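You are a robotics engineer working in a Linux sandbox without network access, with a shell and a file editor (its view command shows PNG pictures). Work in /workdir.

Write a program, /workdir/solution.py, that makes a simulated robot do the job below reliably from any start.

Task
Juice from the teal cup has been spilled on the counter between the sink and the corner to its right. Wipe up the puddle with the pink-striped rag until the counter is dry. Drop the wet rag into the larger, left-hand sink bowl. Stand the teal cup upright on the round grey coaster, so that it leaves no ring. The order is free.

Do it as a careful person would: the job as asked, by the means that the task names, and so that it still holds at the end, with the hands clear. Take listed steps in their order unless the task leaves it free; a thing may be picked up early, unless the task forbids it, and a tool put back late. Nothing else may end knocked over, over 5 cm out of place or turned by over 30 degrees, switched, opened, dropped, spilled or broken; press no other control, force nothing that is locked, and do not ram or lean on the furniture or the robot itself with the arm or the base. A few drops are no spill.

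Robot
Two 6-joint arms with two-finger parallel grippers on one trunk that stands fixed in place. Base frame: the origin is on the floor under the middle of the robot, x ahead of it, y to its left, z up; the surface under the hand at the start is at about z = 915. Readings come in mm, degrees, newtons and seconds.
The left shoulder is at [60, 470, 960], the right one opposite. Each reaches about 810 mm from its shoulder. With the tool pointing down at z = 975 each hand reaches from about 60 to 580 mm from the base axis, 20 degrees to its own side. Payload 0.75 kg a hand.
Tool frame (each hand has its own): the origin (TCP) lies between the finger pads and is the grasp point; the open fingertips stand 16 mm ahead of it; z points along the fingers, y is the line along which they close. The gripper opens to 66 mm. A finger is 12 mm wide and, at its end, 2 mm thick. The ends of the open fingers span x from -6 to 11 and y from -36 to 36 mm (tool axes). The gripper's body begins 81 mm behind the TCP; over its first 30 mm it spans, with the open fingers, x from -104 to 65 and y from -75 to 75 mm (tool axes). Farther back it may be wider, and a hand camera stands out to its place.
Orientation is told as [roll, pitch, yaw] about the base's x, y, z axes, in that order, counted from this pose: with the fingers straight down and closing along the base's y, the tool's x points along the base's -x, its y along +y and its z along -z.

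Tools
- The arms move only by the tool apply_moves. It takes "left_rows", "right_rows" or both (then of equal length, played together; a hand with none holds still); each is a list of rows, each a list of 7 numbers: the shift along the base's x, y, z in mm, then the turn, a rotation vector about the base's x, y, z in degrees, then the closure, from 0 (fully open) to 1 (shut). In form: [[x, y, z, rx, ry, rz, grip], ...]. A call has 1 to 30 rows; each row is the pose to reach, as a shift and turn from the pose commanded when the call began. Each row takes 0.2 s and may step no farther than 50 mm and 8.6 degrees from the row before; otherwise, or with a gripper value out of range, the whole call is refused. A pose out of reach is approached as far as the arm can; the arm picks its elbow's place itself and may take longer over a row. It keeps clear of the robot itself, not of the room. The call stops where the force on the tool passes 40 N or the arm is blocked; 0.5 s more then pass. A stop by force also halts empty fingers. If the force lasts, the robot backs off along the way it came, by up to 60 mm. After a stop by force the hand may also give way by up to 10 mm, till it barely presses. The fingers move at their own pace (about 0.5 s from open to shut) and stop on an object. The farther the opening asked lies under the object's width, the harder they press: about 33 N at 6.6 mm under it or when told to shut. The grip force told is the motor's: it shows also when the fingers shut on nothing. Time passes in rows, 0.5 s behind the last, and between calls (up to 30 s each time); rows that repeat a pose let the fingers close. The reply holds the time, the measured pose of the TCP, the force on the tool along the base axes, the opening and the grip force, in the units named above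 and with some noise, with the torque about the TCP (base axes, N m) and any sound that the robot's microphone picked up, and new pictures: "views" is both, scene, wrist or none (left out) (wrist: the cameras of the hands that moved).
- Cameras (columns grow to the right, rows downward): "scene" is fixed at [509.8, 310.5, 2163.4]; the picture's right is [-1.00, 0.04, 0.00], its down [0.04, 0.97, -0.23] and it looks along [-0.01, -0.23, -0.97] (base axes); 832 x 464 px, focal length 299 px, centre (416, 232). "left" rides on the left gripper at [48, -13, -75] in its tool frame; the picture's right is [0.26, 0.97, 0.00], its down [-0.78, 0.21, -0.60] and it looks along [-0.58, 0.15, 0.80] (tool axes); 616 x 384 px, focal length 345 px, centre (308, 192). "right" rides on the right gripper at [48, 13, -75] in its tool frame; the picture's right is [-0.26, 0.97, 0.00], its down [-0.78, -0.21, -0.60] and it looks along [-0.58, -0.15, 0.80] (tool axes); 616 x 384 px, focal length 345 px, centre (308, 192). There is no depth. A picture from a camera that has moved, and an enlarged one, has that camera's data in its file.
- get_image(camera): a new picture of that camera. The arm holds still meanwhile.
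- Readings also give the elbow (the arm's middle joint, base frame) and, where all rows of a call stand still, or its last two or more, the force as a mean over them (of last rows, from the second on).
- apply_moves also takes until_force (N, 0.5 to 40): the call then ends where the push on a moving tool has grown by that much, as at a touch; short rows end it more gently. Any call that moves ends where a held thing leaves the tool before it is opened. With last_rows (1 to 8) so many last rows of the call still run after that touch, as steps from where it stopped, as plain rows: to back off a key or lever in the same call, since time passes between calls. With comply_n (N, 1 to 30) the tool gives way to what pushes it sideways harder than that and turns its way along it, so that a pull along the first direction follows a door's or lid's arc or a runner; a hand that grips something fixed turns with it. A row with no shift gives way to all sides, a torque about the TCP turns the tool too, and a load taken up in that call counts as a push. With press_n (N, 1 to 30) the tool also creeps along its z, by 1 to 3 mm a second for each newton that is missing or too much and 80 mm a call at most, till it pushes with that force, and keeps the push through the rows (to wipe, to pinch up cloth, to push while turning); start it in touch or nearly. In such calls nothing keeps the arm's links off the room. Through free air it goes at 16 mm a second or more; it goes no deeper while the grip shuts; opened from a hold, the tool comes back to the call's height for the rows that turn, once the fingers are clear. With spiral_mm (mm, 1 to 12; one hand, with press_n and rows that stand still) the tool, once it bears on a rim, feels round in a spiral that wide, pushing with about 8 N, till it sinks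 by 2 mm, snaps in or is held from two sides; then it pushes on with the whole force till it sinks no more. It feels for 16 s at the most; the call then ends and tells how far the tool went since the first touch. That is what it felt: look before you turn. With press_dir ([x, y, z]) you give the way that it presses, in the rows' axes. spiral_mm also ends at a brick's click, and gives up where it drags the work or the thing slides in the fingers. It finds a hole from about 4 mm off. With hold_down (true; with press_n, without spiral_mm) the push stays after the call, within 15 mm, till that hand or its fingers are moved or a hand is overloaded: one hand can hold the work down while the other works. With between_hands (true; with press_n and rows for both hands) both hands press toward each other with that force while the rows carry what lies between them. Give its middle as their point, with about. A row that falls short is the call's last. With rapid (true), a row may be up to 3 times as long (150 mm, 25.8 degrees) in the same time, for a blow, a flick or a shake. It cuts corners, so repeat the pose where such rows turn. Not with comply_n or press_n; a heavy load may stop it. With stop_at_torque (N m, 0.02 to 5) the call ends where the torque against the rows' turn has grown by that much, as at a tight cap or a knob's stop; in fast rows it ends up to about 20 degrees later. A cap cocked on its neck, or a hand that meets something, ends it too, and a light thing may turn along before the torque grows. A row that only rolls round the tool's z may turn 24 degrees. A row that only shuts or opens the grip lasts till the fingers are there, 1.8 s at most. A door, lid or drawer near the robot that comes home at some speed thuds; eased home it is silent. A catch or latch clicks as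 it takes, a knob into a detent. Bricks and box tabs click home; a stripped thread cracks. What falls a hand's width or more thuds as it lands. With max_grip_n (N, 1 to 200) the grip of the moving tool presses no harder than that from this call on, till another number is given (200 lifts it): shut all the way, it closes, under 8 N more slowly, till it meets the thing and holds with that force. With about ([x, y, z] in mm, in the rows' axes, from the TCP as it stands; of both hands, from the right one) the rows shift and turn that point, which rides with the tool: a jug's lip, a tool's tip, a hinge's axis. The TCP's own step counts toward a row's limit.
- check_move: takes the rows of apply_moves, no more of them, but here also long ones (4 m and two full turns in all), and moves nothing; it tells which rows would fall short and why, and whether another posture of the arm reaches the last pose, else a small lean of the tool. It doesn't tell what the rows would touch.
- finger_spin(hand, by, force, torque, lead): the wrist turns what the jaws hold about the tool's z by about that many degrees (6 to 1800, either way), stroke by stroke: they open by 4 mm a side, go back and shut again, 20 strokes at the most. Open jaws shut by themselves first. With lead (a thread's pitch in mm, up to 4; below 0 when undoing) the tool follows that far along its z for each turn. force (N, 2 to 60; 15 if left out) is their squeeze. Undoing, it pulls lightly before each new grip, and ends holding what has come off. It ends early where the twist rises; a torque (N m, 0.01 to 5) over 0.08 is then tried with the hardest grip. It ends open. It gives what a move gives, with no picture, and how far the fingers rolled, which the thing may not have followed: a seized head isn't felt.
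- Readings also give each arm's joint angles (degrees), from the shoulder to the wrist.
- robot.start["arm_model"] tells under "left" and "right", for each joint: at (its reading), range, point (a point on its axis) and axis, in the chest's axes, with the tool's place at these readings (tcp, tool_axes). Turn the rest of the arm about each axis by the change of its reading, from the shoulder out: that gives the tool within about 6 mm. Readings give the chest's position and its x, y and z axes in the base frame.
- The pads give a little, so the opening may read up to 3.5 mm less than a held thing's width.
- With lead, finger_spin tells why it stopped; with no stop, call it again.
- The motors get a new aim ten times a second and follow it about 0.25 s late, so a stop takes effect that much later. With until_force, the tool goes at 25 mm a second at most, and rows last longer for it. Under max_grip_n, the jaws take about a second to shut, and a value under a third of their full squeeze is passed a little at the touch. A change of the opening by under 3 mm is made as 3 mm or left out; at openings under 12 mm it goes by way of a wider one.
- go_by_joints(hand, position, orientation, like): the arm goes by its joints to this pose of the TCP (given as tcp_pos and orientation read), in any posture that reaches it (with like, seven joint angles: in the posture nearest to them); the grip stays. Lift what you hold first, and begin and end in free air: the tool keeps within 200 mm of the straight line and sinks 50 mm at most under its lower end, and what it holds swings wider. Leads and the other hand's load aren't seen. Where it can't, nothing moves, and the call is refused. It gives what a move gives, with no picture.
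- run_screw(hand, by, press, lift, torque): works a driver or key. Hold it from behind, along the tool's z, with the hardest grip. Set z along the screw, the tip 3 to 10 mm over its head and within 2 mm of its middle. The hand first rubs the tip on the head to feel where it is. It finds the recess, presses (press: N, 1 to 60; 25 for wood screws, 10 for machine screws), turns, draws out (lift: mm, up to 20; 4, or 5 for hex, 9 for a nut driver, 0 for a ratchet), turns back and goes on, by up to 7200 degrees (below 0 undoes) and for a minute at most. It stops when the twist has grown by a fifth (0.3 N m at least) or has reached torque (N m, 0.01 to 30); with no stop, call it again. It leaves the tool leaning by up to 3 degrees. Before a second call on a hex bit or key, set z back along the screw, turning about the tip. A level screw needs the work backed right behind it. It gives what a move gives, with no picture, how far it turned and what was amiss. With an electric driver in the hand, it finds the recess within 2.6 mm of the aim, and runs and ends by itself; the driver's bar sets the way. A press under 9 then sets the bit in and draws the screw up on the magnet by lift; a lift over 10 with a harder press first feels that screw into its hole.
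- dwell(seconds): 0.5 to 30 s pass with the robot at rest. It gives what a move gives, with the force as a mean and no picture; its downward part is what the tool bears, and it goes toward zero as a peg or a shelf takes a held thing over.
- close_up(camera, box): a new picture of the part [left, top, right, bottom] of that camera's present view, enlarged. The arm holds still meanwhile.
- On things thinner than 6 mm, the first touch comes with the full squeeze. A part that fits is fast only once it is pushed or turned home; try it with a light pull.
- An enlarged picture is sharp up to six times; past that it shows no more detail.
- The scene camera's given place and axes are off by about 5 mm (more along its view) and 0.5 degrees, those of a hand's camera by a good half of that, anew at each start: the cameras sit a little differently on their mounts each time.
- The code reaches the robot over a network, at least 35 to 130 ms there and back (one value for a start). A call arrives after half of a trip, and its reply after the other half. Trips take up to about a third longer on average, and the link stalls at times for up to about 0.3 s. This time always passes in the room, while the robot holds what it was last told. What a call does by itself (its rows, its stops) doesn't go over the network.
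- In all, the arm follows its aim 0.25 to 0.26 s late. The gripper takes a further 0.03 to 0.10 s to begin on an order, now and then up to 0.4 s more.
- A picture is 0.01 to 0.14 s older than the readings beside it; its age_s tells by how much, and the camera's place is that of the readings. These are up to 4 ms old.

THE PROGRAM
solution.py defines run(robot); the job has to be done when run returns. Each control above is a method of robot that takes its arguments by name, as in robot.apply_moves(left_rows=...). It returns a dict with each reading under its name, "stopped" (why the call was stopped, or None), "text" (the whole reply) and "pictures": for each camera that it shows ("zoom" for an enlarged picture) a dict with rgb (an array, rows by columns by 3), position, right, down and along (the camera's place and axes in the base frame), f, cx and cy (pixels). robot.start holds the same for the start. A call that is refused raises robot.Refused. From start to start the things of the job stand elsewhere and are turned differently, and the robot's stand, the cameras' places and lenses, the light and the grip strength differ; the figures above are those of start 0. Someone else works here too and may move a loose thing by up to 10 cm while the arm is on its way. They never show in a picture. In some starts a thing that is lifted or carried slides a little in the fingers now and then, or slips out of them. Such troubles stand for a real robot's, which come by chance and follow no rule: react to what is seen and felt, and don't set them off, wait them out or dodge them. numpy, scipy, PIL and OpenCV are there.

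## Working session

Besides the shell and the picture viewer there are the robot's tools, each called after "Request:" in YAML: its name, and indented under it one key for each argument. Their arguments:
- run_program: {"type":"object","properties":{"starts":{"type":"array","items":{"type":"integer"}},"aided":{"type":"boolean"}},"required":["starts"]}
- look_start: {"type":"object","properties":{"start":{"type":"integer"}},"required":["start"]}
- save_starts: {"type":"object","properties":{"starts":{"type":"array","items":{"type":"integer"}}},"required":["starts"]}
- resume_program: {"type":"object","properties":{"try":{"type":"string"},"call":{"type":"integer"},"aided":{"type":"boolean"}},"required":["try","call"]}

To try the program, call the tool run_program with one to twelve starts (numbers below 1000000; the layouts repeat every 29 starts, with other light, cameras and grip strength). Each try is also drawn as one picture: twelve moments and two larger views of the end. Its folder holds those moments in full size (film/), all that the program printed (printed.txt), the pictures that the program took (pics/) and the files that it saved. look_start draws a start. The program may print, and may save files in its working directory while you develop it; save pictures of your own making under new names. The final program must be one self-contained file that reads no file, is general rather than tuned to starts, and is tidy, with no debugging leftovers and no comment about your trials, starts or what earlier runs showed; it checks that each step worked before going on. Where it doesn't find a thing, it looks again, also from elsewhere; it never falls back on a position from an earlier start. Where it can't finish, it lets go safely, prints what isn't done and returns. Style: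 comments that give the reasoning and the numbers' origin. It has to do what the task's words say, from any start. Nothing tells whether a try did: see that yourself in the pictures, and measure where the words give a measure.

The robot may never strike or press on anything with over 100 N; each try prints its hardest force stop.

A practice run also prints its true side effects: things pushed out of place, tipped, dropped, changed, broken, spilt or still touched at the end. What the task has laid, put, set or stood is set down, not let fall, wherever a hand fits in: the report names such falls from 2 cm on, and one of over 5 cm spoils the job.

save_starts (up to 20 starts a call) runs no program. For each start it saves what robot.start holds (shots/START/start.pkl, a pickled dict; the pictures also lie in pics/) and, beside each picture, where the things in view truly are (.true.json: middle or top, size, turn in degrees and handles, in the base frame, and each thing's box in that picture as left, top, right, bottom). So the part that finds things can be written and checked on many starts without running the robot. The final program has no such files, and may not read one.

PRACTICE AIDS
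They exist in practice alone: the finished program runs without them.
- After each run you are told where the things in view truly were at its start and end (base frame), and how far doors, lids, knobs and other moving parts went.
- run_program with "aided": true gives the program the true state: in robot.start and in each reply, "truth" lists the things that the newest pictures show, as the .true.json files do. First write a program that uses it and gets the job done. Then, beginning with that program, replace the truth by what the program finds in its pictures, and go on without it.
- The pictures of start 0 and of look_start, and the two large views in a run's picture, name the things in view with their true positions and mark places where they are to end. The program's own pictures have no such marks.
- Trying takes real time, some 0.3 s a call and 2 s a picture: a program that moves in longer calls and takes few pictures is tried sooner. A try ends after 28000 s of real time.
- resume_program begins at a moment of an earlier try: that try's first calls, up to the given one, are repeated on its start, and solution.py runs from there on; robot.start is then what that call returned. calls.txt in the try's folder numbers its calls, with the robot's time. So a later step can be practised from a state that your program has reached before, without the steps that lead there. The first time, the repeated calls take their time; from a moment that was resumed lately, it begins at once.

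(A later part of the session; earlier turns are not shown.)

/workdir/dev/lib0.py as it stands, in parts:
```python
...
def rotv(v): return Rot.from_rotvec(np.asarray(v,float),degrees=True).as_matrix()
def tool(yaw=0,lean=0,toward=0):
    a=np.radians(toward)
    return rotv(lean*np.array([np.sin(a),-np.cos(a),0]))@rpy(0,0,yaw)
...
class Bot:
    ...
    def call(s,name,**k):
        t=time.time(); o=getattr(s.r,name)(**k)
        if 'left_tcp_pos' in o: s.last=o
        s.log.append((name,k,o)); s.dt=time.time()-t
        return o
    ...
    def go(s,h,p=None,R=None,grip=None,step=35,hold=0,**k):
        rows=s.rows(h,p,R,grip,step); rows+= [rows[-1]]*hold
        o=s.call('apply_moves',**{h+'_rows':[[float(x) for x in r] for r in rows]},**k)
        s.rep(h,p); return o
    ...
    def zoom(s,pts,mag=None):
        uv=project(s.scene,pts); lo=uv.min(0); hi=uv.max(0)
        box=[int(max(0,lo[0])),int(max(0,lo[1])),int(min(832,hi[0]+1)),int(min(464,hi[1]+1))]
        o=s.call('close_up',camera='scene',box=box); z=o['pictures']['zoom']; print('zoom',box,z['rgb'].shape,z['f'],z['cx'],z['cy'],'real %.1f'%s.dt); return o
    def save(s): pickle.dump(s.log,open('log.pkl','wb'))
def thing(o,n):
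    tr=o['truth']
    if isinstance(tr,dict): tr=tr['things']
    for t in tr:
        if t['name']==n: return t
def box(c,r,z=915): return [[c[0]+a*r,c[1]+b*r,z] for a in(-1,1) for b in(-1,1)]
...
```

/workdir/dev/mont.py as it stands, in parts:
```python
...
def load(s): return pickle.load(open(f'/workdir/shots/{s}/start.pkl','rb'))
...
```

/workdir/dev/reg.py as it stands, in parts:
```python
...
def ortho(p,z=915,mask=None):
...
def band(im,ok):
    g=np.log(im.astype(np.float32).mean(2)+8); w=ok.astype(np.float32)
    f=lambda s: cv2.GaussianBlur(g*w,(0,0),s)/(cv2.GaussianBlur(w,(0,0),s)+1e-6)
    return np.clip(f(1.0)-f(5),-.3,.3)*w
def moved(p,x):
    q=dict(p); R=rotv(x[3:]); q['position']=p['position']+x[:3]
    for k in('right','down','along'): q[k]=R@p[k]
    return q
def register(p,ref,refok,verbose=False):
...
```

View /workdir/dev/b.png

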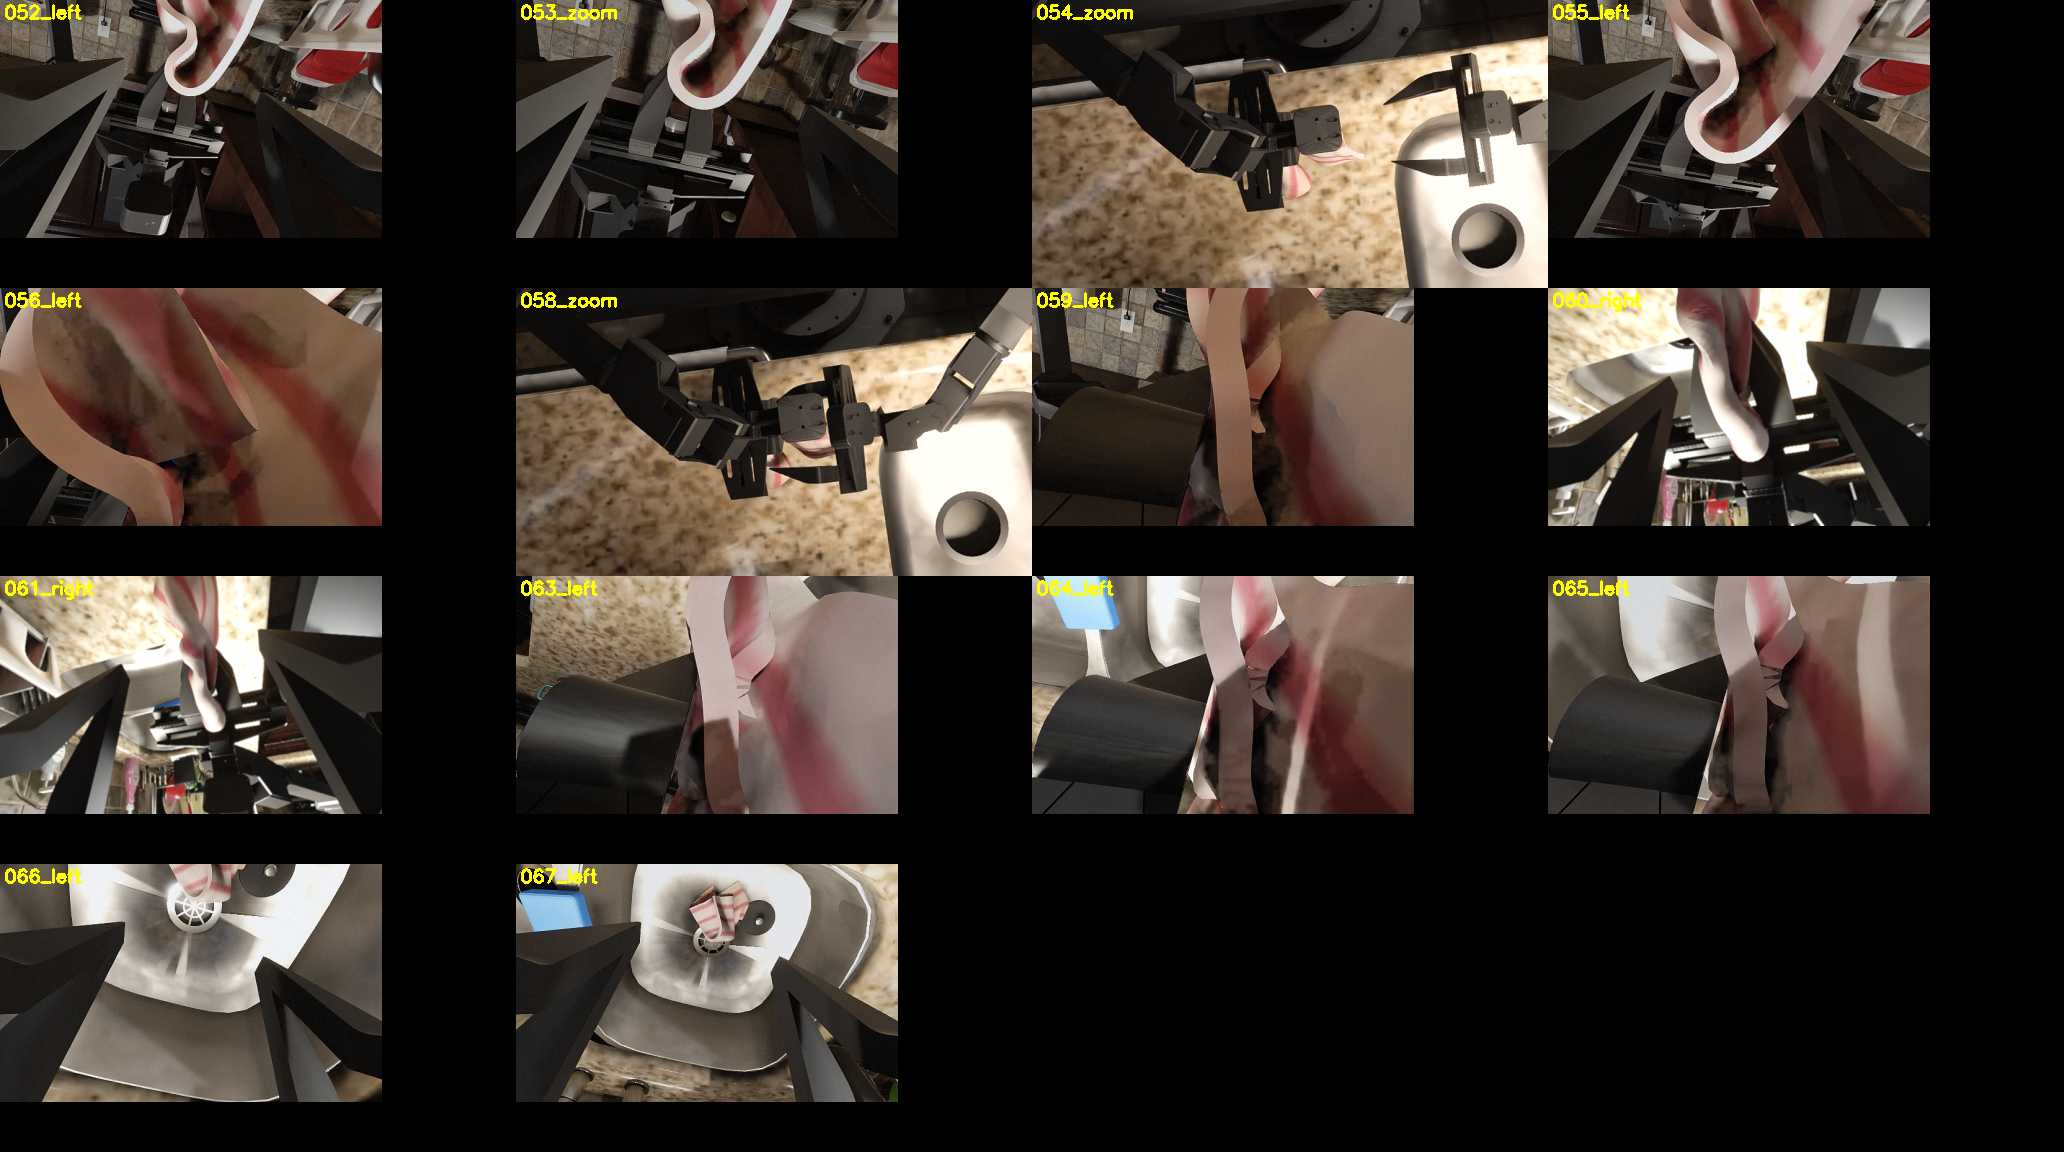

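```bash
cd /workdir; cat > dev/reg2.py <<'E'
from reg import *
from mont import load
for s in range(0,40):
    d=load(s); z=d['pictures']['scene']; im,ok=ortho(z); ref=band(im,ok)
    p=d['pictures']['right']
    try: x,n,ni,e=register(p,ref,ok)
    except Exception as ex: print(s,'err'); continue
    if x is None: print(s,'fail',n); continue
    tcp=np.array(d['right_tcp_pos']); q=moved(p,x)
    t2=q['position']+rotv(x[3:])@(tcp-p['position'])
    print(s,'rot',x[3:],'tcp shift',t2-tcp,n,ni,'%.2f'%e)
E
cd dev; python3 reg2.py
```

```text
0 rot [-0.8  1.7  2.2] tcp shift [-7.3 -0.2 -1.8] 368 320 0.61
1 rot [-1.2 -0.6 -1.2] tcp shift [1.2 4.  1.2] 301 268 0.50
2 rot [-0.6  0.9  3.4] tcp shift [ 10.3  15.7 -11.5] 158 138 0.63
3 rot [-0.   1.8  2.4] tcp shift [-8.4 -2.3 -0.6] 208 182 0.48
4 rot [ 3.5  1.3 -1.3] tcp shift [-5.3  6.8 -5.8] 437 397 0.45
5 rot [ 0.4 -1.6  1. ] tcp shift [ 6.7  5.3 -0.6] 284 275 0.48
6 rot [0.4 1.4 2.3] tcp shift [-1.2 22.2 -7.6] 355 320 0.50
7 rot [3.8 1.4 2. ] tcp shift [-2.   3.6 -2.8] 216 184 0.55
8 rot [-3.3 -0.2 -1.6] tcp shift [ 6.4  0.2 -1.8] 463 423 0.39
9 rot [-1.6 -0.6 -1.5] tcp shift [-9.4  7.2 -3.7] 251 233 0.63
10 rot [1.9 2.1 1.5] tcp shift [4.7 1.5 4.3] 358 312 0.53
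11 rot [0.7 0.2 1.5] tcp shift [-7.4  7.6 -0.9] 372 317 0.46
12 rot [-0.7 -0.7  0.2] tcp shift [ 1.6  0.7 -1.9] 307 274 0.43
13 rot [ 2.5 -0.2 -3.5] tcp shift [-9.9 12.7 -0.6] 329 300 0.60
14 rot [ 0.4 -1.3 -0.9] tcp shift [-3.4  3.6  0.9] 280 246 0.52
15 rot [ 1.   0.1 -4.4] tcp shift [5.  9.3 0.5] 227 206 0.57
16 rot [ 1.1  0.7 -0.4] tcp shift [-16.    0.4  -3.3] 345 312 0.55
17 rot [-0.  -3.1 -0.2] tcp shift [ 5.4 -0.8 -3.4] 276 218 0.52
18 rot [ 3.4 -0.4 -3.7] tcp shift [ 8.8 -0.5 -0.6] 314 289 0.42
19 rot [ 1.3  2.2 -0.1] tcp shift [ 4.5  7.3 -1.1] 392 348 0.48
20 rot [-1.6 -1.9 -0.8] tcp shift [12.6  2.2 -0.4] 242 212 0.53
21 rot [-2.4 -0.2  0. ] tcp shift [ 4.4 12.4 -2.8] 340 320 0.42
22 rot [ 2.5 -1.1  2.3] tcp shift [ 1.3 14.5 -1.3] 502 453 0.46
23 rot [-0.5  1.5  1.4] tcp shift [20.6  6.7 -2.4] 219 191 0.53
24 rot [ 3.1  1.2 -2.5] tcp shift [-0.9 -7.4 -0.1] 229 190 0.69
25 rot [-0.8  1.7 -2.8] tcp shift [ 4.2  1.3 -4.9] 242 223 0.54
26 rot [-1.9  0.9 -2.8] tcp shift [ -1.1 -11.7   0.8] 257 228 0.33
27 rot [-1.5 -0.7  1.6] tcp shift [-1.  11.2  1.7] 210 196 0.70
28 rot [-0.4 -0.4 -5.2] tcp shift [ 7.9  0.6 -2.8] 199 170 0.56
29 rot [-1.3  1.2  2.4] tcp shift [-2.2  5.2 -0.6] 498 450 0.37
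30 rot [-1.1 -0.6 -0.9] tcp shift [ 2.8 19.6 -3.5] 415 379 0.47
31 rot [-0.5  0.9  3.5] tcp shift [-7.6  3.2 -0. ] 214 199 0.58
32 rot [-0.2  1.3  2.6] tcp shift [-6.3 -0.8 -1.2] 272 249 0.39
33 rot [ 3.   0.1 -1.4] tcp shift [-0.3  4.9  0.8] 232 218 0.44
34 rot [ 0.4 -1.6  0.9] tcp shift [ 3.  23.2 -0.6] 435 409 0.44
35 rot [-0.3  1.6  1.6] tcp shift [ 4.9 -4.1  0.2] 358 340 0.59
36 rot [4.  1.7 2.1] tcp shift [-8.2  8.3  1.2] 346 335 0.46
37 rot [-3.6 -1.  -1.8] tcp shift [13.  9. -0.] 340 319 0.47
38 rot [-1.6 -1.1 -1.8] tcp shift [-2.6  2.9  0.5] 358 306 0.40
39 rot [2.  2.3 1.9] tcp shift [-7.7  1.6  0.9] 437 379 0.47
```

```bash
cd /workdir; cat dev/lib0.py > solution.py; cat >> solution.py <<'E'
def rect(x0,x1,y0,y1): return [[x,y,915] for x in(x0,x1) for y in(y0,y1)]
def run(robot):
    b=Bot(robot)
    try:
        st=robot.start
        c=thing(st,'teal coffee cup'); a=np.radians(c['yaw']); hd=np.array([np.cos(a),np.sin(a),0])
        cup=np.array(c['centre'])-18*hd; rag=np.array(thing(st,'pink rag')['centre'])
        b.go('left',[300,470,1150],None)
        b.go('left',[60,230,1150],tool(-60))
        b.go('right',[60,-230,1150],tool(60))
        o=b.call('get_image',camera='scene')
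        b.zoom(rect(200,720,-760,-300))
        b.zoom(rect(200,720,-340,140))
        b.zoom(rect(250,950,-50,900))
        b.zoom(box(cup,90,960))
        co=np.array(thing(b.last if False else o,'slate coaster')['centre'])
        b.zoom(box(co,90))
        b.zoom(box(rag+[82,-215,0],75))
        b.go('right',[cup[0]-50,cup[1],1090],tool(0),views='wrist')
        b.go('right',[cup[0]-15,cup[1]+35,1045],tool(0),grip=.3,views='wrist')
        b.go('right',[co[0]-20,co[1],1060],tool(0),grip=0,views='wrist')
        b.go('right',[rag[0]-20,rag[1]-10,1050],tool(45,10,45),views='wrist')
    finally:
        b.save()
E
```

```text
(no output)
```

Request:
run_program:
  starts: [0,2,3,5,7,9,10,13,21,23,24,26]
  aided: true

```text
start 0: the program ran to its end; ended at 17 s after 14 calls; force stops 0; side effects: none; picture: runs/008_start0/film.png
truly, at the start (base frame, mm): pink rag middle [489.0, -141.0, 922.0], its own corners [[526.0, -26.0, 920.0], [613.0, -119.0, 918.0], [492.0, -276.0, 919.0], [357.0, -130.0, 919.0]], 86% lying open; sink middle [643.0, 534.0, 775.0], turned -90.0 degrees; teal coffee cup middle [592.0, -565.0, 958.0], turned 179.0 degrees; slate coaster middle [384.0, -520.0, 918.0], turned -56.0 degrees; blue sponge middle [600.0, 313.0, 889.0]; fork middle [688.0, 748.0, 1026.0], turned -90.0 degrees; fork middle [703.0, 749.0, 1025.0], turned -90.0 degrees; frosted food box middle [760.0, -328.0, 1005.0], turned -90.0 degrees; fork middle [673.0, 777.0, 1024.0], turned 90.0 degrees; long red box lid middle [760.0, -284.0, 1005.0], turned -90.0 degrees; red box lid middle [755.0, -260.0, 991.0], turned -90.0 degrees
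truly, at the end (base frame, mm): pink rag middle [489.0, -141.0, 922.0], its own corners [[526.0, -26.0, 920.0], [613.0, -119.0, 918.0], [492.0, -276.0, 919.0], [357.0, -130.0, 919.0]], 86% lying open; sink middle [643.0, 534.0, 775.0], turned -90.0 degrees; teal coffee cup middle [561.0, -621.0, 958.0], turned 180.0 degrees; slate coaster middle [384.0, -520.0, 918.0], turned -56.0 degrees; dessert spoon middle [698.0, -34.0, 1008.0], turned 92.0 degrees; dessert spoon middle [712.0, -34.0, 1008.0], turned 93.0 degrees; red beaker middle [736.0, -151.0, 968.0], turned -92.0 degrees; dessert spoon middle [727.0, -34.0, 1008.0], turned 93.0 degrees; dessert spoon middle [741.0, -34.0, 1008.0], turned 94.0 degrees; small steel bowl middle [772.0, -158.0, 1039.0], turned -67.0 degrees; red box lid middle [755.0, -260.0, 991.0], turned -90.0 degrees; long red box lid middle [760.0, -284.0, 1005.0], turned -90.0 degrees; white dish rack middle [800.0, -200.0, 978.0], turned -90.0 degrees; frosted food box middle [760.0, -328.0, 1005.0], turned -90.0 degrees; cream plate middle [839.0, -148.0, 1036.0], turned -90.0 degrees
truly, parts that move: blender beater turns from 0 (shut) to 360 (open) degrees: 0 at the start, 0 to 0 on the way, 0 at the end
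1 t 1.2 real 2.1 left tgt [ 300  470 1150] at [305.5, 469.8, 1149.8] [-0.1, 0.6, -0.1] F [10.0, -0.3, 7.2] open 65.9 0.0 stop None
2 t 3.7 real 4.3 left tgt [  60  230 1150] at [55.8, 234.7, 1151.2] [0.4, -0.2, -59.6] F [0.1, 8.3, -8.4] open 65.9 0.0 stop None
3 t 6.3 real 4.1 right tgt [  60 -230 1150] at [61.3, -233.5, 1150.1] [-0.3, 0.0, 59.7] F [1.8, -8.7, -9.1] open 65.9 0.1 stop None
zoom [363, 75, 479, 167] (464, 832, 3) 1507.0 390.8 791.8 real 0.9
zoom [363, 153, 488, 264] (464, 832, 3) 1249.1 376.3 330.2 real 0.9
zoom [300, 215, 495, 464] (464, 832, 3) 556.8 450.5 31.7 real 1.0
zoom [366, 90, 407, 126] (464, 832, 3) 3851.3 796.2 1830.2 real 0.7
zoom [415, 103, 456, 139] (464, 832, 3) 3851.3 164.7 1662.7 real 0.8
zoom [379, 138, 414, 170] (464, 832, 3) 4332.7 698.8 1363.0 real 0.8
11 t 11.0 real 7.6 right tgt [ 560.  -565.3 1090. ] at [557.6, -561.4, 1090.3] [0.5, -0.2, 0.6] F [-19.1, 3.7, -10.8] open 65.9 0.2 stop None
12 t 12.0 real 4.1 right tgt [ 595.  -530.3 1045. ] at [586.1, -536.9, 1049.2] [0.4, 0.5, 0.2] F [-10.5, 1.9, -0.7] open 46.0 0.0 stop None
13 t 14.1 real 6.3 right tgt [ 364. -520. 1060.] at [369.1, -518.1, 1057.4] [0.0, 0.5, -0.3] F [12.8, -0.1, 6.4] open 65.9 0.1 stop None
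14 t 16.9 real 8.6 right tgt [ 469. -151. 1050.] at [464.4, -153.5, 1052.9] [-0.2, -10.9, 44.6] F [-17.2, -13.3, -9.8] open 65.9 0.0 stop None

start 2: the program ran to its end; ended at 18 s after 14 calls; force stops 0; side effects: none; picture: runs/008_start2/film.png
truly, at the start (base frame, mm): pink rag middle [389.0, -41.0, 922.0], its own corners [[426.0, 74.0, 920.0], [513.0, -19.0, 918.0], [392.0, -176.0, 919.0], [257.0, -30.0, 919.0]], 86% lying open; sink middle [543.0, 634.0, 775.0], turned -90.0 degrees; teal coffee cup middle [522.0, -573.0, 958.0], turned 0.0 degrees; slate coaster middle [461.0, -388.0, 918.0], turned 57.0 degrees; frosted food box middle [660.0, -228.0, 1005.0], turned -90.0 degrees; dessert spoon middle [598.0, 66.0, 1008.0], turned 92.0 degrees; long red box lid middle [660.0, -184.0, 1005.0], turned -90.0 degrees; dessert spoon middle [612.0, 66.0, 1008.0], turned 93.0 degrees; red box lid middle [655.0, -160.0, 991.0], turned -90.0 degrees; dessert spoon middle [627.0, 66.0, 1008.0], turned 93.0 degrees; dessert spoon middle [641.0, 66.0, 1008.0], turned 94.0 degrees; red beaker middle [636.0, -51.0, 968.0], turned -92.0 degrees; blender lid middle [710.0, -405.0, 1159.0], turned -98.0 degrees; small steel bowl middle [672.0, -58.0, 1039.0], turned -67.0 degrees; blender jug middle [706.0, -432.0, 1030.0], turned -98.0 degrees; blender beater middle [710.0, -405.0, 951.0], turned to 0.0 degrees (shut 0.0, open 360.0)
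truly, at the end (base frame, mm): pink rag middle [389.0, -41.0, 922.0], its own corners [[426.0, 74.0, 920.0], [513.0, -19.0, 918.0], [392.0, -176.0, 919.0], [257.0, -30.0, 919.0]], 86% lying open; sink middle [543.0, 634.0, 775.0], turned -90.0 degrees; teal coffee cup middle [522.0, -573.0, 958.0], turned 0.0 degrees; slate coaster middle [461.0, -388.0, 918.0], turned 57.0 degrees; dessert spoon middle [598.0, 66.0, 1008.0], turned 92.0 degrees; dessert spoon middle [612.0, 66.0, 1008.0], turned 93.0 degrees; red beaker middle [636.0, -51.0, 968.0], turned -92.0 degrees; dessert spoon middle [627.0, 66.0, 1008.0], turned 93.0 degrees; small steel bowl middle [672.0, -58.0, 1039.0], turned -67.0 degrees; dessert spoon middle [641.0, 66.0, 1008.0], turned 94.0 degrees; red box lid middle [655.0, -160.0, 991.0], turned -90.0 degrees; long red box lid middle [660.0, -184.0, 1005.0], turned -90.0 degrees; white dish rack middle [700.0, -100.0, 978.0], turned -90.0 degrees; frosted food box middle [660.0, -228.0, 1005.0], turned -90.0 degrees; cream plate middle [739.0, -48.0, 1036.0], turned -90.0 degrees; white plastic bowl middle [784.0, -41.0, 1050.0], turned -89.0 degrees
truly, parts that move: blender beater turns from 0 (shut) to 360 (open) degrees: 0 at the start, 0 to 0 on the way, 0 at the end
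1 t 3.2 real 5.5 left tgt [ 300  470 1150] at [301.8, 469.1, 1149.7] [-0.2, 1.6, -0.1] F [0.4, -0.6, -10.3] open 65.9 0.0 stop None
2 t 5.8 real 4.8 left tgt [  60  230 1150] at [56.7, 239.6, 1157.4] [0.1, -1.1, -59.6] F [1.2, 10.1, -11.2] open 65.9 0.0 stop None
3 t 8.2 real 5.0 right tgt [  60 -230 1150] at [59.2, -228.6, 1148.5] [-0.1, 0.7, 59.6] F [-0.1, -2.8, -9.9] open 65.9 0.1 stop None
zoom [547, 71, 781, 304] (464, 832, 3) 1104.7 3.6 320.6 real 1.1
zoom [372, 94, 606, 333] (464, 832, 3) 1076.9 274.3 267.9 real 1.0
zoom [60, 26, 480, 360] (464, 832, 3) 770.6 577.9 286.2 real 1.1
zoom [636, 116, 729, 201] (464, 832, 3) 3028.1 -1038.8 633.2 real 0.9
zoom [559, 150, 648, 233] (464, 832, 3) 3101.1 -632.2 458.4 real 0.9
zoom [512, 161, 586, 230] (464, 832, 3) 3730.3 -478.4 477.4 real 1.0
11 t 12.9 real 6.6 right tgt [ 454. -573. 1090.] at [451.5, -571.2, 1091.0] [1.0, -0.7, 0.7] F [-17.6, 6.1, -11.9] open 65.9 0.0 stop None
12 t 13.9 real 2.3 right tgt [ 489. -538. 1045.] at [489.0, -541.7, 1046.9] [0.3, 0.5, -0.4] F [-18.8, 2.4, -7.8] open 46.1 0.0 stop None
13 t 15.6 real 3.5 right tgt [ 441. -388. 1060.] at [448.4, -384.7, 1049.6] [-0.7, 0.8, -0.2] F [19.3, 3.9, 7.0] open 65.9 0.0 stop None
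14 t 18.2 real 5.2 right tgt [ 369.  -51. 1050.] at [364.6, -56.3, 1058.3] [0.1, -11.0, 44.8] F [-14.5, -20.2, -10.9] open 65.9 0.0 stop None

start 3: the program ran to its end; ended at 17 s after 14 calls; force stops 0; side effects: none; picture: runs/008_start3/film.png
truly, at the start (base frame, mm): pink rag middle [389.0, -41.0, 922.0], its own corners [[426.0, 74.0, 920.0], [513.0, -20.0, 918.0], [391.0, -176.0, 919.0], [257.0, -31.0, 919.0]], 86% lying open; sink middle [543.0, 634.0, 775.0], turned -90.0 degrees; teal coffee cup middle [453.0, -466.0, 958.0], turned 51.0 degrees; slate coaster middle [301.0, -401.0, 918.0], turned 29.0 degrees; dessert spoon middle [598.0, 66.0, 1008.0], turned 92.0 degrees; dessert spoon middle [613.0, 66.0, 1008.0], turned 93.0 degrees; dessert spoon middle [627.0, 66.0, 1008.0], turned 93.0 degrees; dessert spoon middle [641.0, 66.0, 1008.0], turned 94.0 degrees; long red box lid middle [660.0, -184.0, 1005.0], turned -90.0 degrees; red box lid middle [655.0, -160.0, 991.0], turned -90.0 degrees; frosted food box middle [660.0, -228.0, 1005.0], turned -90.0 degrees; red beaker middle [636.0, -51.0, 968.0], turned -92.0 degrees; clean sign magnet middle [253.0, -55.0, 725.0], turned -90.0 degrees; small steel bowl middle [672.0, -58.0, 1039.0], turned -67.0 degrees; white dish rack middle [700.0, -100.0, 978.0], turned -90.0 degrees; tea towel middle [210.0, -254.0, 667.0], its own corners [[197.0, -66.0, 495.0], [203.0, -423.0, 489.0], [227.0, -439.0, 543.0], [223.0, -81.0, 536.0]], 6% lying open
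truly, at the end (base frame, mm): pink rag middle [389.0, -41.0, 922.0], its own corners [[426.0, 74.0, 920.0], [513.0, -20.0, 918.0], [391.0, -176.0, 919.0], [257.0, -31.0, 919.0]], 86% lying open; sink middle [543.0, 634.0, 775.0], turned -90.0 degrees; teal coffee cup middle [422.0, -531.0, 958.0], turned 51.0 degrees; slate coaster middle [301.0, -401.0, 918.0], turned 29.0 degrees; dessert spoon middle [598.0, 66.0, 1008.0], turned 92.0 degrees; dessert spoon middle [613.0, 66.0, 1008.0], turned 93.0 degrees; red beaker middle [636.0, -51.0, 968.0], turned -92.0 degrees; dessert spoon middle [627.0, 66.0, 1008.0], turned 93.0 degrees; dessert spoon middle [641.0, 66.0, 1008.0], turned 94.0 degrees; small steel bowl middle [672.0, -58.0, 1039.0], turned -67.0 degrees; red box lid middle [655.0, -160.0, 991.0], turned -90.0 degrees; long red box lid middle [660.0, -184.0, 1005.0], turned -90.0 degrees; clean sign magnet middle [253.0, -55.0, 725.0], turned -90.0 degrees; white dish rack middle [700.0, -100.0, 978.0], turned -90.0 degrees; frosted food box middle [660.0, -228.0, 1005.0], turned -90.0 degrees; cream plate middle [739.0, -48.0, 1036.0], turned -90.0 degrees
truly, parts that move: blender beater turns from 0 (shut) to 360 (open) degrees: 0 at the start, 0 to 0 on the way, 0 at the end
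1 t 3.0 real 5.5 left tgt [ 300  470 1150] at [302.1, 470.9, 1150.7] [-0.5, 1.2, -0.1] F [1.3, -0.3, -8.4] open 66.0 0.1 stop None
2 t 5.7 real 4.5 left tgt [  60  230 1150] at [58.8, 235.3, 1158.2] [0.2, -0.7, -59.9] F [1.4, 9.7, -8.8] open 66.0 0.1 stop None
3 t 8.1 real 4.4 right tgt [  60 -230 1150] at [59.4, -226.6, 1149.4] [0.0, 0.5, 59.4] F [0.2, 6.9, 0.2] open 66.0 0.0 stop None
zoom [480, 224, 719, 464] (464, 832, 3) 833.3 61.2 15.5 real 1.1
zoom [351, 151, 585, 381] (464, 832, 3) 869.5 311.1 163.4 real 0.7
zoom [179, 5, 539, 303] (464, 832, 3) 671.1 504.8 353.4 real 0.8
zoom [542, 287, 635, 384] (464, 832, 3) 2061.8 -409.2 -263.1 real 0.9
zoom [486, 315, 578, 413] (464, 832, 3) 2040.7 -133.2 -393.0 real 0.9
zoom [481, 247, 554, 318] (464, 832, 3) 2816.8 -247.3 -98.0 real 0.9
11 t 11.7 real 6.5 right tgt [ 391.7 -480.  1090. ] at [391.0, -484.8, 1090.9] [0.8, -0.1, 1.0] F [-13.0, 1.6, -7.5] open 66.0 0.1 stop None
12 t 12.9 real 2.8 right tgt [ 426.7 -445.  1045. ] at [427.6, -446.7, 1050.2] [0.1, -0.8, -0.6] F [1.3, 0.2, 6.5] open 46.0 0.1 stop None
13 t 14.5 real 4.8 right tgt [ 281. -401. 1060.] at [287.2, -402.4, 1054.3] [-0.4, 0.4, -0.1] F [11.0, 1.3, 4.3] open 66.0 0.1 stop None
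14 t 17.4 real 8.2 right tgt [ 369.  -51. 1050.] at [360.2, -51.8, 1050.4] [0.0, -9.7, 45.0] F [-11.8, -19.1, -10.2] open 66.0 0.1 stop None

start 5: the program ran to its end; ended at 17 s after 14 calls; force stops 0; side effects: none; picture: runs/008_start5/film.png
truly, at the start (base frame, mm): pink rag middle [389.0, -41.0, 922.0], its own corners [[426.0, 74.0, 920.0], [513.0, -20.0, 918.0], [391.0, -176.0, 919.0], [257.0, -31.0, 919.0]], 86% lying open; sink middle [543.0, 634.0, 775.0], turned -90.0 degrees; teal coffee cup middle [465.0, -537.0, 958.0], turned 82.0 degrees; slate coaster middle [280.0, -567.0, 918.0], turned -77.0 degrees; blue sponge middle [500.0, 413.0, 889.0]; frosted food box middle [660.0, -228.0, 1005.0], turned -90.0 degrees; swivel spout middle [746.0, 512.0, 1137.0], turned to 0.0 degrees (shut -49.0, open 21.0); long red box lid middle [660.0, -184.0, 1005.0], turned -90.0 degrees; red box lid middle [655.0, -160.0, 991.0], turned -90.0 degrees; blender lid middle [710.0, -405.0, 1159.0], turned -98.0 degrees; blender jug middle [706.0, -432.0, 1030.0], turned -98.0 degrees; note card middle [796.0, 436.0, 1066.0], turned -82.0 degrees; blender beater middle [710.0, -405.0, 951.0], turned to 0.0 degrees (shut 0.0, open 360.0); fork middle [588.0, 848.0, 1026.0], turned -90.0 degrees; tap lever middle [815.0, 429.0, 1005.0], turned to 0.0 degrees (shut 0.0, open 48.0); red beaker middle [636.0, -51.0, 968.0], turned -92.0 degrees
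truly, at the end (base frame, mm): pink rag middle [389.0, -41.0, 922.0], its own corners [[426.0, 74.0, 920.0], [513.0, -20.0, 918.0], [391.0, -176.0, 919.0], [257.0, -31.0, 919.0]], 86% lying open; sink middle [543.0, 634.0, 775.0], turned -90.0 degrees; teal coffee cup middle [465.0, -537.0, 958.0], turned 82.0 degrees; slate coaster middle [280.0, -567.0, 918.0], turned -77.0 degrees; dessert spoon middle [598.0, 66.0, 1008.0], turned 92.0 degrees; dessert spoon middle [613.0, 66.0, 1008.0], turned 93.0 degrees; red beaker middle [636.0, -51.0, 968.0], turned -92.0 degrees; dessert spoon middle [627.0, 66.0, 1008.0], turned 93.0 degrees; dessert spoon middle [641.0, 66.0, 1008.0], turned 94.0 degrees; small steel bowl middle [672.0, -58.0, 1039.0], turned -67.0 degrees; red box lid middle [655.0, -160.0, 991.0], turned -90.0 degrees; long red box lid middle [660.0, -184.0, 1005.0], turned -90.0 degrees; white dish rack middle [700.0, -100.0, 978.0], turned -90.0 degrees; frosted food box middle [660.0, -228.0, 1005.0], turned -90.0 degrees; cream plate middle [739.0, -48.0, 1036.0], turned -90.0 degrees
truly, parts that move: swivel spout turns from -49 (shut) to 21 (open) degrees: 0 at the start, 0 to 0 on the way, 0 at the end; blender beater turns from 0 (shut) to 360 (open) degrees: 0 at the start, 0 to 0 on the way, 0 at the end; tap lever turns from 0 (shut) to 48 (open) degrees: 0 at the start, 0 to 0 on the way, 0 at the end
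1 t 1.4 real 2.5 left tgt [ 300  470 1150] at [306.7, 470.7, 1148.0] [0.0, 0.6, 0.0] F [13.1, 1.5, 8.6] open 65.9 0.0 stop None
2 t 3.9 real 4.5 left tgt [  60  230 1150] at [52.3, 231.3, 1157.3] [0.5, -0.2, -59.7] F [0.5, 10.0, -10.1] open 65.9 0.1 stop None
3 t 6.3 real 4.4 right tgt [  60 -230 1150] at [63.4, -231.6, 1150.3] [0.2, -0.5, 59.6] F [0.3, -8.0, -10.5] open 65.9 0.0 stop None
zoom [421, 246, 638, 464] (464, 832, 3) 785.1 174.4 -29.8 real 0.9
zoom [341, 161, 543, 356] (464, 832, 3) 877.7 354.1 168.9 real 1.1
zoom [240, 15, 530, 277] (464, 832, 3) 653.3 470.9 384.3 real 1.0
zoom [498, 312, 582, 399] (464, 832, 3) 1967.3 -245.3 -426.7 real 0.9
zoom [456, 353, 539, 444] (464, 832, 3) 1880.8 0.4 -617.0 real 0.7
zoom [443, 251, 506, 313] (464, 832, 3) 2760.5 -21.8 -142.2 real 0.8
11 t 10.1 real 6.2 right tgt [ 412.5 -554.8 1090. ] at [407.0, -550.4, 1088.5] [0.5, 0.6, 1.0] F [-12.1, 3.3, -7.5] open 65.9 0.1 stop None
12 t 11.1 real 2.2 right tgt [ 447.5 -519.8 1045. ] at [449.2, -524.2, 1050.1] [-0.2, -0.5, -0.6] F [1.2, -1.2, 5.4] open 46.1 0.0 stop None
13 t 12.8 real 3.9 right tgt [ 260. -567. 1060.] at [263.8, -568.2, 1055.3] [0.0, 0.3, 0.1] F [9.2, -3.5, 3.7] open 65.9 0.0 stop None
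14 t 16.6 real 7.8 right tgt [ 369.  -51. 1050.] at [367.1, -51.4, 1048.4] [0.0, -9.7, 44.6] F [-11.6, -17.8, -10.0] open 65.9 0.0 stop None

start 7: the program ran to its end; ended at 16 s after 14 calls; force stops 0; side effects: none; picture: runs/008_start7/film.png
truly, at the start (base frame, mm): pink rag middle [389.0, -41.0, 922.0], its own corners [[426.0, 74.0, 920.0], [513.0, -19.0, 918.0], [392.0, -176.0, 919.0], [257.0, -30.0, 919.0]], 86% lying open; sink middle [543.0, 634.0, 775.0], turned -90.0 degrees; teal coffee cup middle [490.0, -511.0, 958.0], turned -70.0 degrees; slate coaster middle [371.0, -447.0, 918.0], turned 178.0 degrees; blue sponge middle [500.0, 413.0, 889.0]; frosted food box middle [660.0, -228.0, 1005.0], turned -90.0 degrees; long red box lid middle [660.0, -184.0, 1005.0], turned -90.0 degrees; red box lid middle [655.0, -160.0, 991.0], turned -90.0 degrees; swivel spout middle [746.0, 512.0, 1137.0], turned to 0.0 degrees (shut -49.0, open 21.0); red beaker middle [636.0, -51.0, 968.0], turned -92.0 degrees; small steel bowl middle [672.0, -58.0, 1039.0], turned -67.0 degrees; white dish rack middle [700.0, -100.0, 978.0], turned -90.0 degrees; dessert spoon middle [598.0, 66.0, 1008.0], turned 92.0 degrees; blender jug middle [706.0, -432.0, 1030.0], turned -98.0 degrees; dessert spoon middle [612.0, 66.0, 1008.0], turned 93.0 degrees; blender beater middle [710.0, -405.0, 951.0], turned to 0.0 degrees (shut 0.0, open 360.0)
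truly, at the end (base frame, mm): pink rag middle [389.0, -41.0, 922.0], its own corners [[426.0, 74.0, 920.0], [513.0, -19.0, 918.0], [392.0, -176.0, 919.0], [257.0, -30.0, 919.0]], 86% lying open; sink middle [543.0, 634.0, 775.0], turned -90.0 degrees; teal coffee cup middle [532.0, -541.0, 958.0], turned -70.0 degrees; slate coaster middle [371.0, -447.0, 918.0], turned 178.0 degrees; dessert spoon middle [598.0, 66.0, 1008.0], turned 92.0 degrees; dessert spoon middle [612.0, 66.0, 1008.0], turned 93.0 degrees; red beaker middle [636.0, -51.0, 968.0], turned -92.0 degrees; dessert spoon middle [627.0, 66.0, 1008.0], turned 93.0 degrees; dessert spoon middle [641.0, 66.0, 1008.0], turned 94.0 degrees; small steel bowl middle [672.0, -58.0, 1039.0], turned -67.0 degrees; red box lid middle [655.0, -160.0, 991.0], turned -90.0 degrees; long red box lid middle [660.0, -184.0, 1005.0], turned -90.0 degrees; white dish rack middle [700.0, -100.0, 978.0], turned -90.0 degrees; frosted food box middle [660.0, -228.0, 1005.0], turned -90.0 degrees; cream plate middle [739.0, -48.0, 1036.0], turned -90.0 degrees
truly, parts that move: swivel spout turns from -49 (shut) to 21 (open) degrees: 0 at the start, 0 to 0 on the way, 0 at the end; blender beater turns from 0 (shut) to 360 (open) degrees: 0 at the start, 0 to 0 on the way, 0 at the end
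1 t 1.4 real 2.5 left tgt [ 300  470 1150] at [304.9, 469.2, 1149.3] [0.0, 0.7, 0.1] F [10.4, -0.7, 7.0] open 65.9 0.0 stop None
2 t 4.0 real 4.3 left tgt [  60  230 1150] at [54.0, 234.7, 1152.2] [0.1, -0.3, -59.9] F [1.7, 8.1, -7.6] open 65.9 0.0 stop None
3 t 6.5 real 4.2 right tgt [  60 -230 1150] at [60.9, -228.9, 1146.7] [-0.2, 0.6, 59.8] F [-0.4, 1.5, -8.0] open 65.9 0.0 stop None
zoom [336, 312, 505, 464] (464, 832, 3) 964.9 402.3 -244.2 real 1.3
zoom [364, 205, 516, 351] (464, 832, 3) 1004.6 339.7 85.8 real 1.2
zoom [393, 62, 580, 284] (464, 832, 3) 660.7 268.6 355.3 real 1.3
zoom [402, 352, 464, 420] (464, 832, 3) 2156.9 300.0 -818.8 real 1.0
zoom [374, 332, 433, 395] (464, 832, 3) 2328.1 508.1 -736.5 real 1.2
zoom [416, 290, 463, 339] (464, 832, 3) 2993.3 193.5 -549.2 real 1.0
11 t 10.7 real 6.1 right tgt [ 433.8 -494.1 1090. ] at [427.9, -494.0, 1095.5] [0.7, -0.7, 0.7] F [-13.2, 0.8, -7.2] open 65.9 0.0 stop None
12 t 11.9 real 2.5 right tgt [ 468.8 -459.1 1045. ] at [469.2, -460.7, 1045.6] [0.2, 0.4, -0.4] F [-13.8, -0.9, -4.6] open 46.1 0.1 stop None
13 t 13.4 real 5.0 right tgt [ 351. -447. 1060.] at [360.8, -446.3, 1055.3] [-0.3, 0.4, 0.2] F [12.3, -0.2, 3.1] open 65.9 0.2 stop None
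14 t 16.4 real 8.1 right tgt [ 369.  -51. 1050.] at [362.0, -56.3, 1051.1] [0.0, -10.7, 44.4] F [-11.8, -17.2, -9.3] open 65.9 0.1 stop None

start 9: the program ran to its end; ended at 18 s after 14 calls; force stops 0; side effects: none; picture: runs/008_start9/film.png
truly, at the start (base frame, mm): pink rag middle [389.0, -41.0, 922.0], its own corners [[426.0, 74.0, 920.0], [513.0, -20.0, 918.0], [391.0, -176.0, 919.0], [257.0, -31.0, 919.0]], 86% lying open; sink middle [543.0, 634.0, 775.0], turned -90.0 degrees; teal coffee cup middle [475.0, -581.0, 958.0], turned -82.0 degrees; slate coaster middle [383.0, -403.0, 918.0], turned -57.0 degrees; dessert spoon middle [598.0, 66.0, 1008.0], turned 92.0 degrees; frosted food box middle [660.0, -228.0, 1005.0], turned -90.0 degrees; long red box lid middle [660.0, -184.0, 1005.0], turned -90.0 degrees; dessert spoon middle [613.0, 66.0, 1008.0], turned 93.0 degrees; red box lid middle [655.0, -160.0, 991.0], turned -90.0 degrees; dessert spoon middle [627.0, 66.0, 1008.0], turned 93.0 degrees; dessert spoon middle [641.0, 66.0, 1008.0], turned 94.0 degrees; blender lid middle [710.0, -405.0, 1159.0], turned -98.0 degrees; red beaker middle [636.0, -51.0, 968.0], turned -92.0 degrees; blender jug middle [706.0, -432.0, 1030.0], turned -98.0 degrees; blender beater middle [710.0, -405.0, 951.0], turned to 0.0 degrees (shut 0.0, open 360.0); small steel bowl middle [672.0, -58.0, 1039.0], turned -67.0 degrees
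truly, at the end (base frame, mm): pink rag middle [389.0, -41.0, 922.0], its own corners [[426.0, 74.0, 920.0], [513.0, -20.0, 918.0], [391.0, -176.0, 919.0], [257.0, -31.0, 919.0]], 86% lying open; sink middle [543.0, 634.0, 775.0], turned -90.0 degrees; teal coffee cup middle [475.0, -581.0, 958.0], turned -82.0 degrees; slate coaster middle [383.0, -403.0, 918.0], turned -57.0 degrees; dessert spoon middle [598.0, 66.0, 1008.0], turned 92.0 degrees; dessert spoon middle [613.0, 66.0, 1008.0], turned 93.0 degrees; red beaker middle [636.0, -51.0, 968.0], turned -92.0 degrees; dessert spoon middle [627.0, 66.0, 1008.0], turned 93.0 degrees; dessert spoon middle [641.0, 66.0, 1008.0], turned 94.0 degrees; small steel bowl middle [672.0, -58.0, 1039.0], turned -67.0 degrees; red box lid middle [655.0, -160.0, 991.0], turned -90.0 degrees; long red box lid middle [660.0, -184.0, 1005.0], turned -90.0 degrees; white dish rack middle [700.0, -100.0, 978.0], turned -90.0 degrees; frosted food box middle [660.0, -228.0, 1005.0], turned -90.0 degrees; cream plate middle [739.0, -48.0, 1036.0], turned -90.0 degrees
truly, parts that move: blender beater turns from 0 (shut) to 360 (open) degrees: 0 at the start, 0 to 0 on the way, 0 at the end; swivel spout turns from -49 (shut) to 21 (open) degrees: 0 at the start, 0 to 0 on the way, 0 at the end
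1 t 3.2 real 5.6 left tgt [ 300  470 1150] at [302.1, 472.0, 1153.7] [-1.2, 0.8, -0.1] F [-1.3, -0.4, -12.0] open 66.1 0.1 stop None
2 t 5.8 real 4.8 left tgt [  60  230 1150] at [56.3, 236.3, 1154.0] [0.3, -0.6, -59.7] F [0.5, 9.7, -10.2] open 66.1 0.1 stop None
3 t 8.2 real 4.4 right tgt [  60 -230 1150] at [60.9, -231.8, 1150.4] [0.3, -0.2, 59.8] F [0.2, -8.9, -11.6] open 66.1 0.1 stop None
zoom [422, 263, 660, 464] (464, 832, 3) 939.1 127.4 -71.6 real 0.8
zoom [333, 169, 555, 385] (464, 832, 3) 873.9 355.9 135.3 real 0.8
zoom [221, 8, 540, 299] (464, 832, 3) 648.7 472.6 357.2 real 0.7
zoom [511, 336, 603, 434] (464, 832, 3) 1926.1 -251.6 -492.4 real 0.6
zoom [448, 316, 535, 407] (464, 832, 3) 2074.3 31.0 -428.3 real 0.6
zoom [445, 269, 514, 338] (464, 832, 3) 2735.7 -11.0 -248.8 real 0.6
11 t 12.2 real 7.5 right tgt [ 422.5 -563.2 1090. ] at [418.0, -560.7, 1090.2] [0.5, 0.2, 0.6] F [-14.6, 4.7, -10.3] open 66.1 0.2 stop None
12 t 13.2 real 2.8 right tgt [ 457.5 -528.2 1045. ] at [458.2, -530.3, 1049.7] [-0.1, -0.6, -0.3] F [2.3, -1.0, 6.1] open 46.0 0.0 stop None
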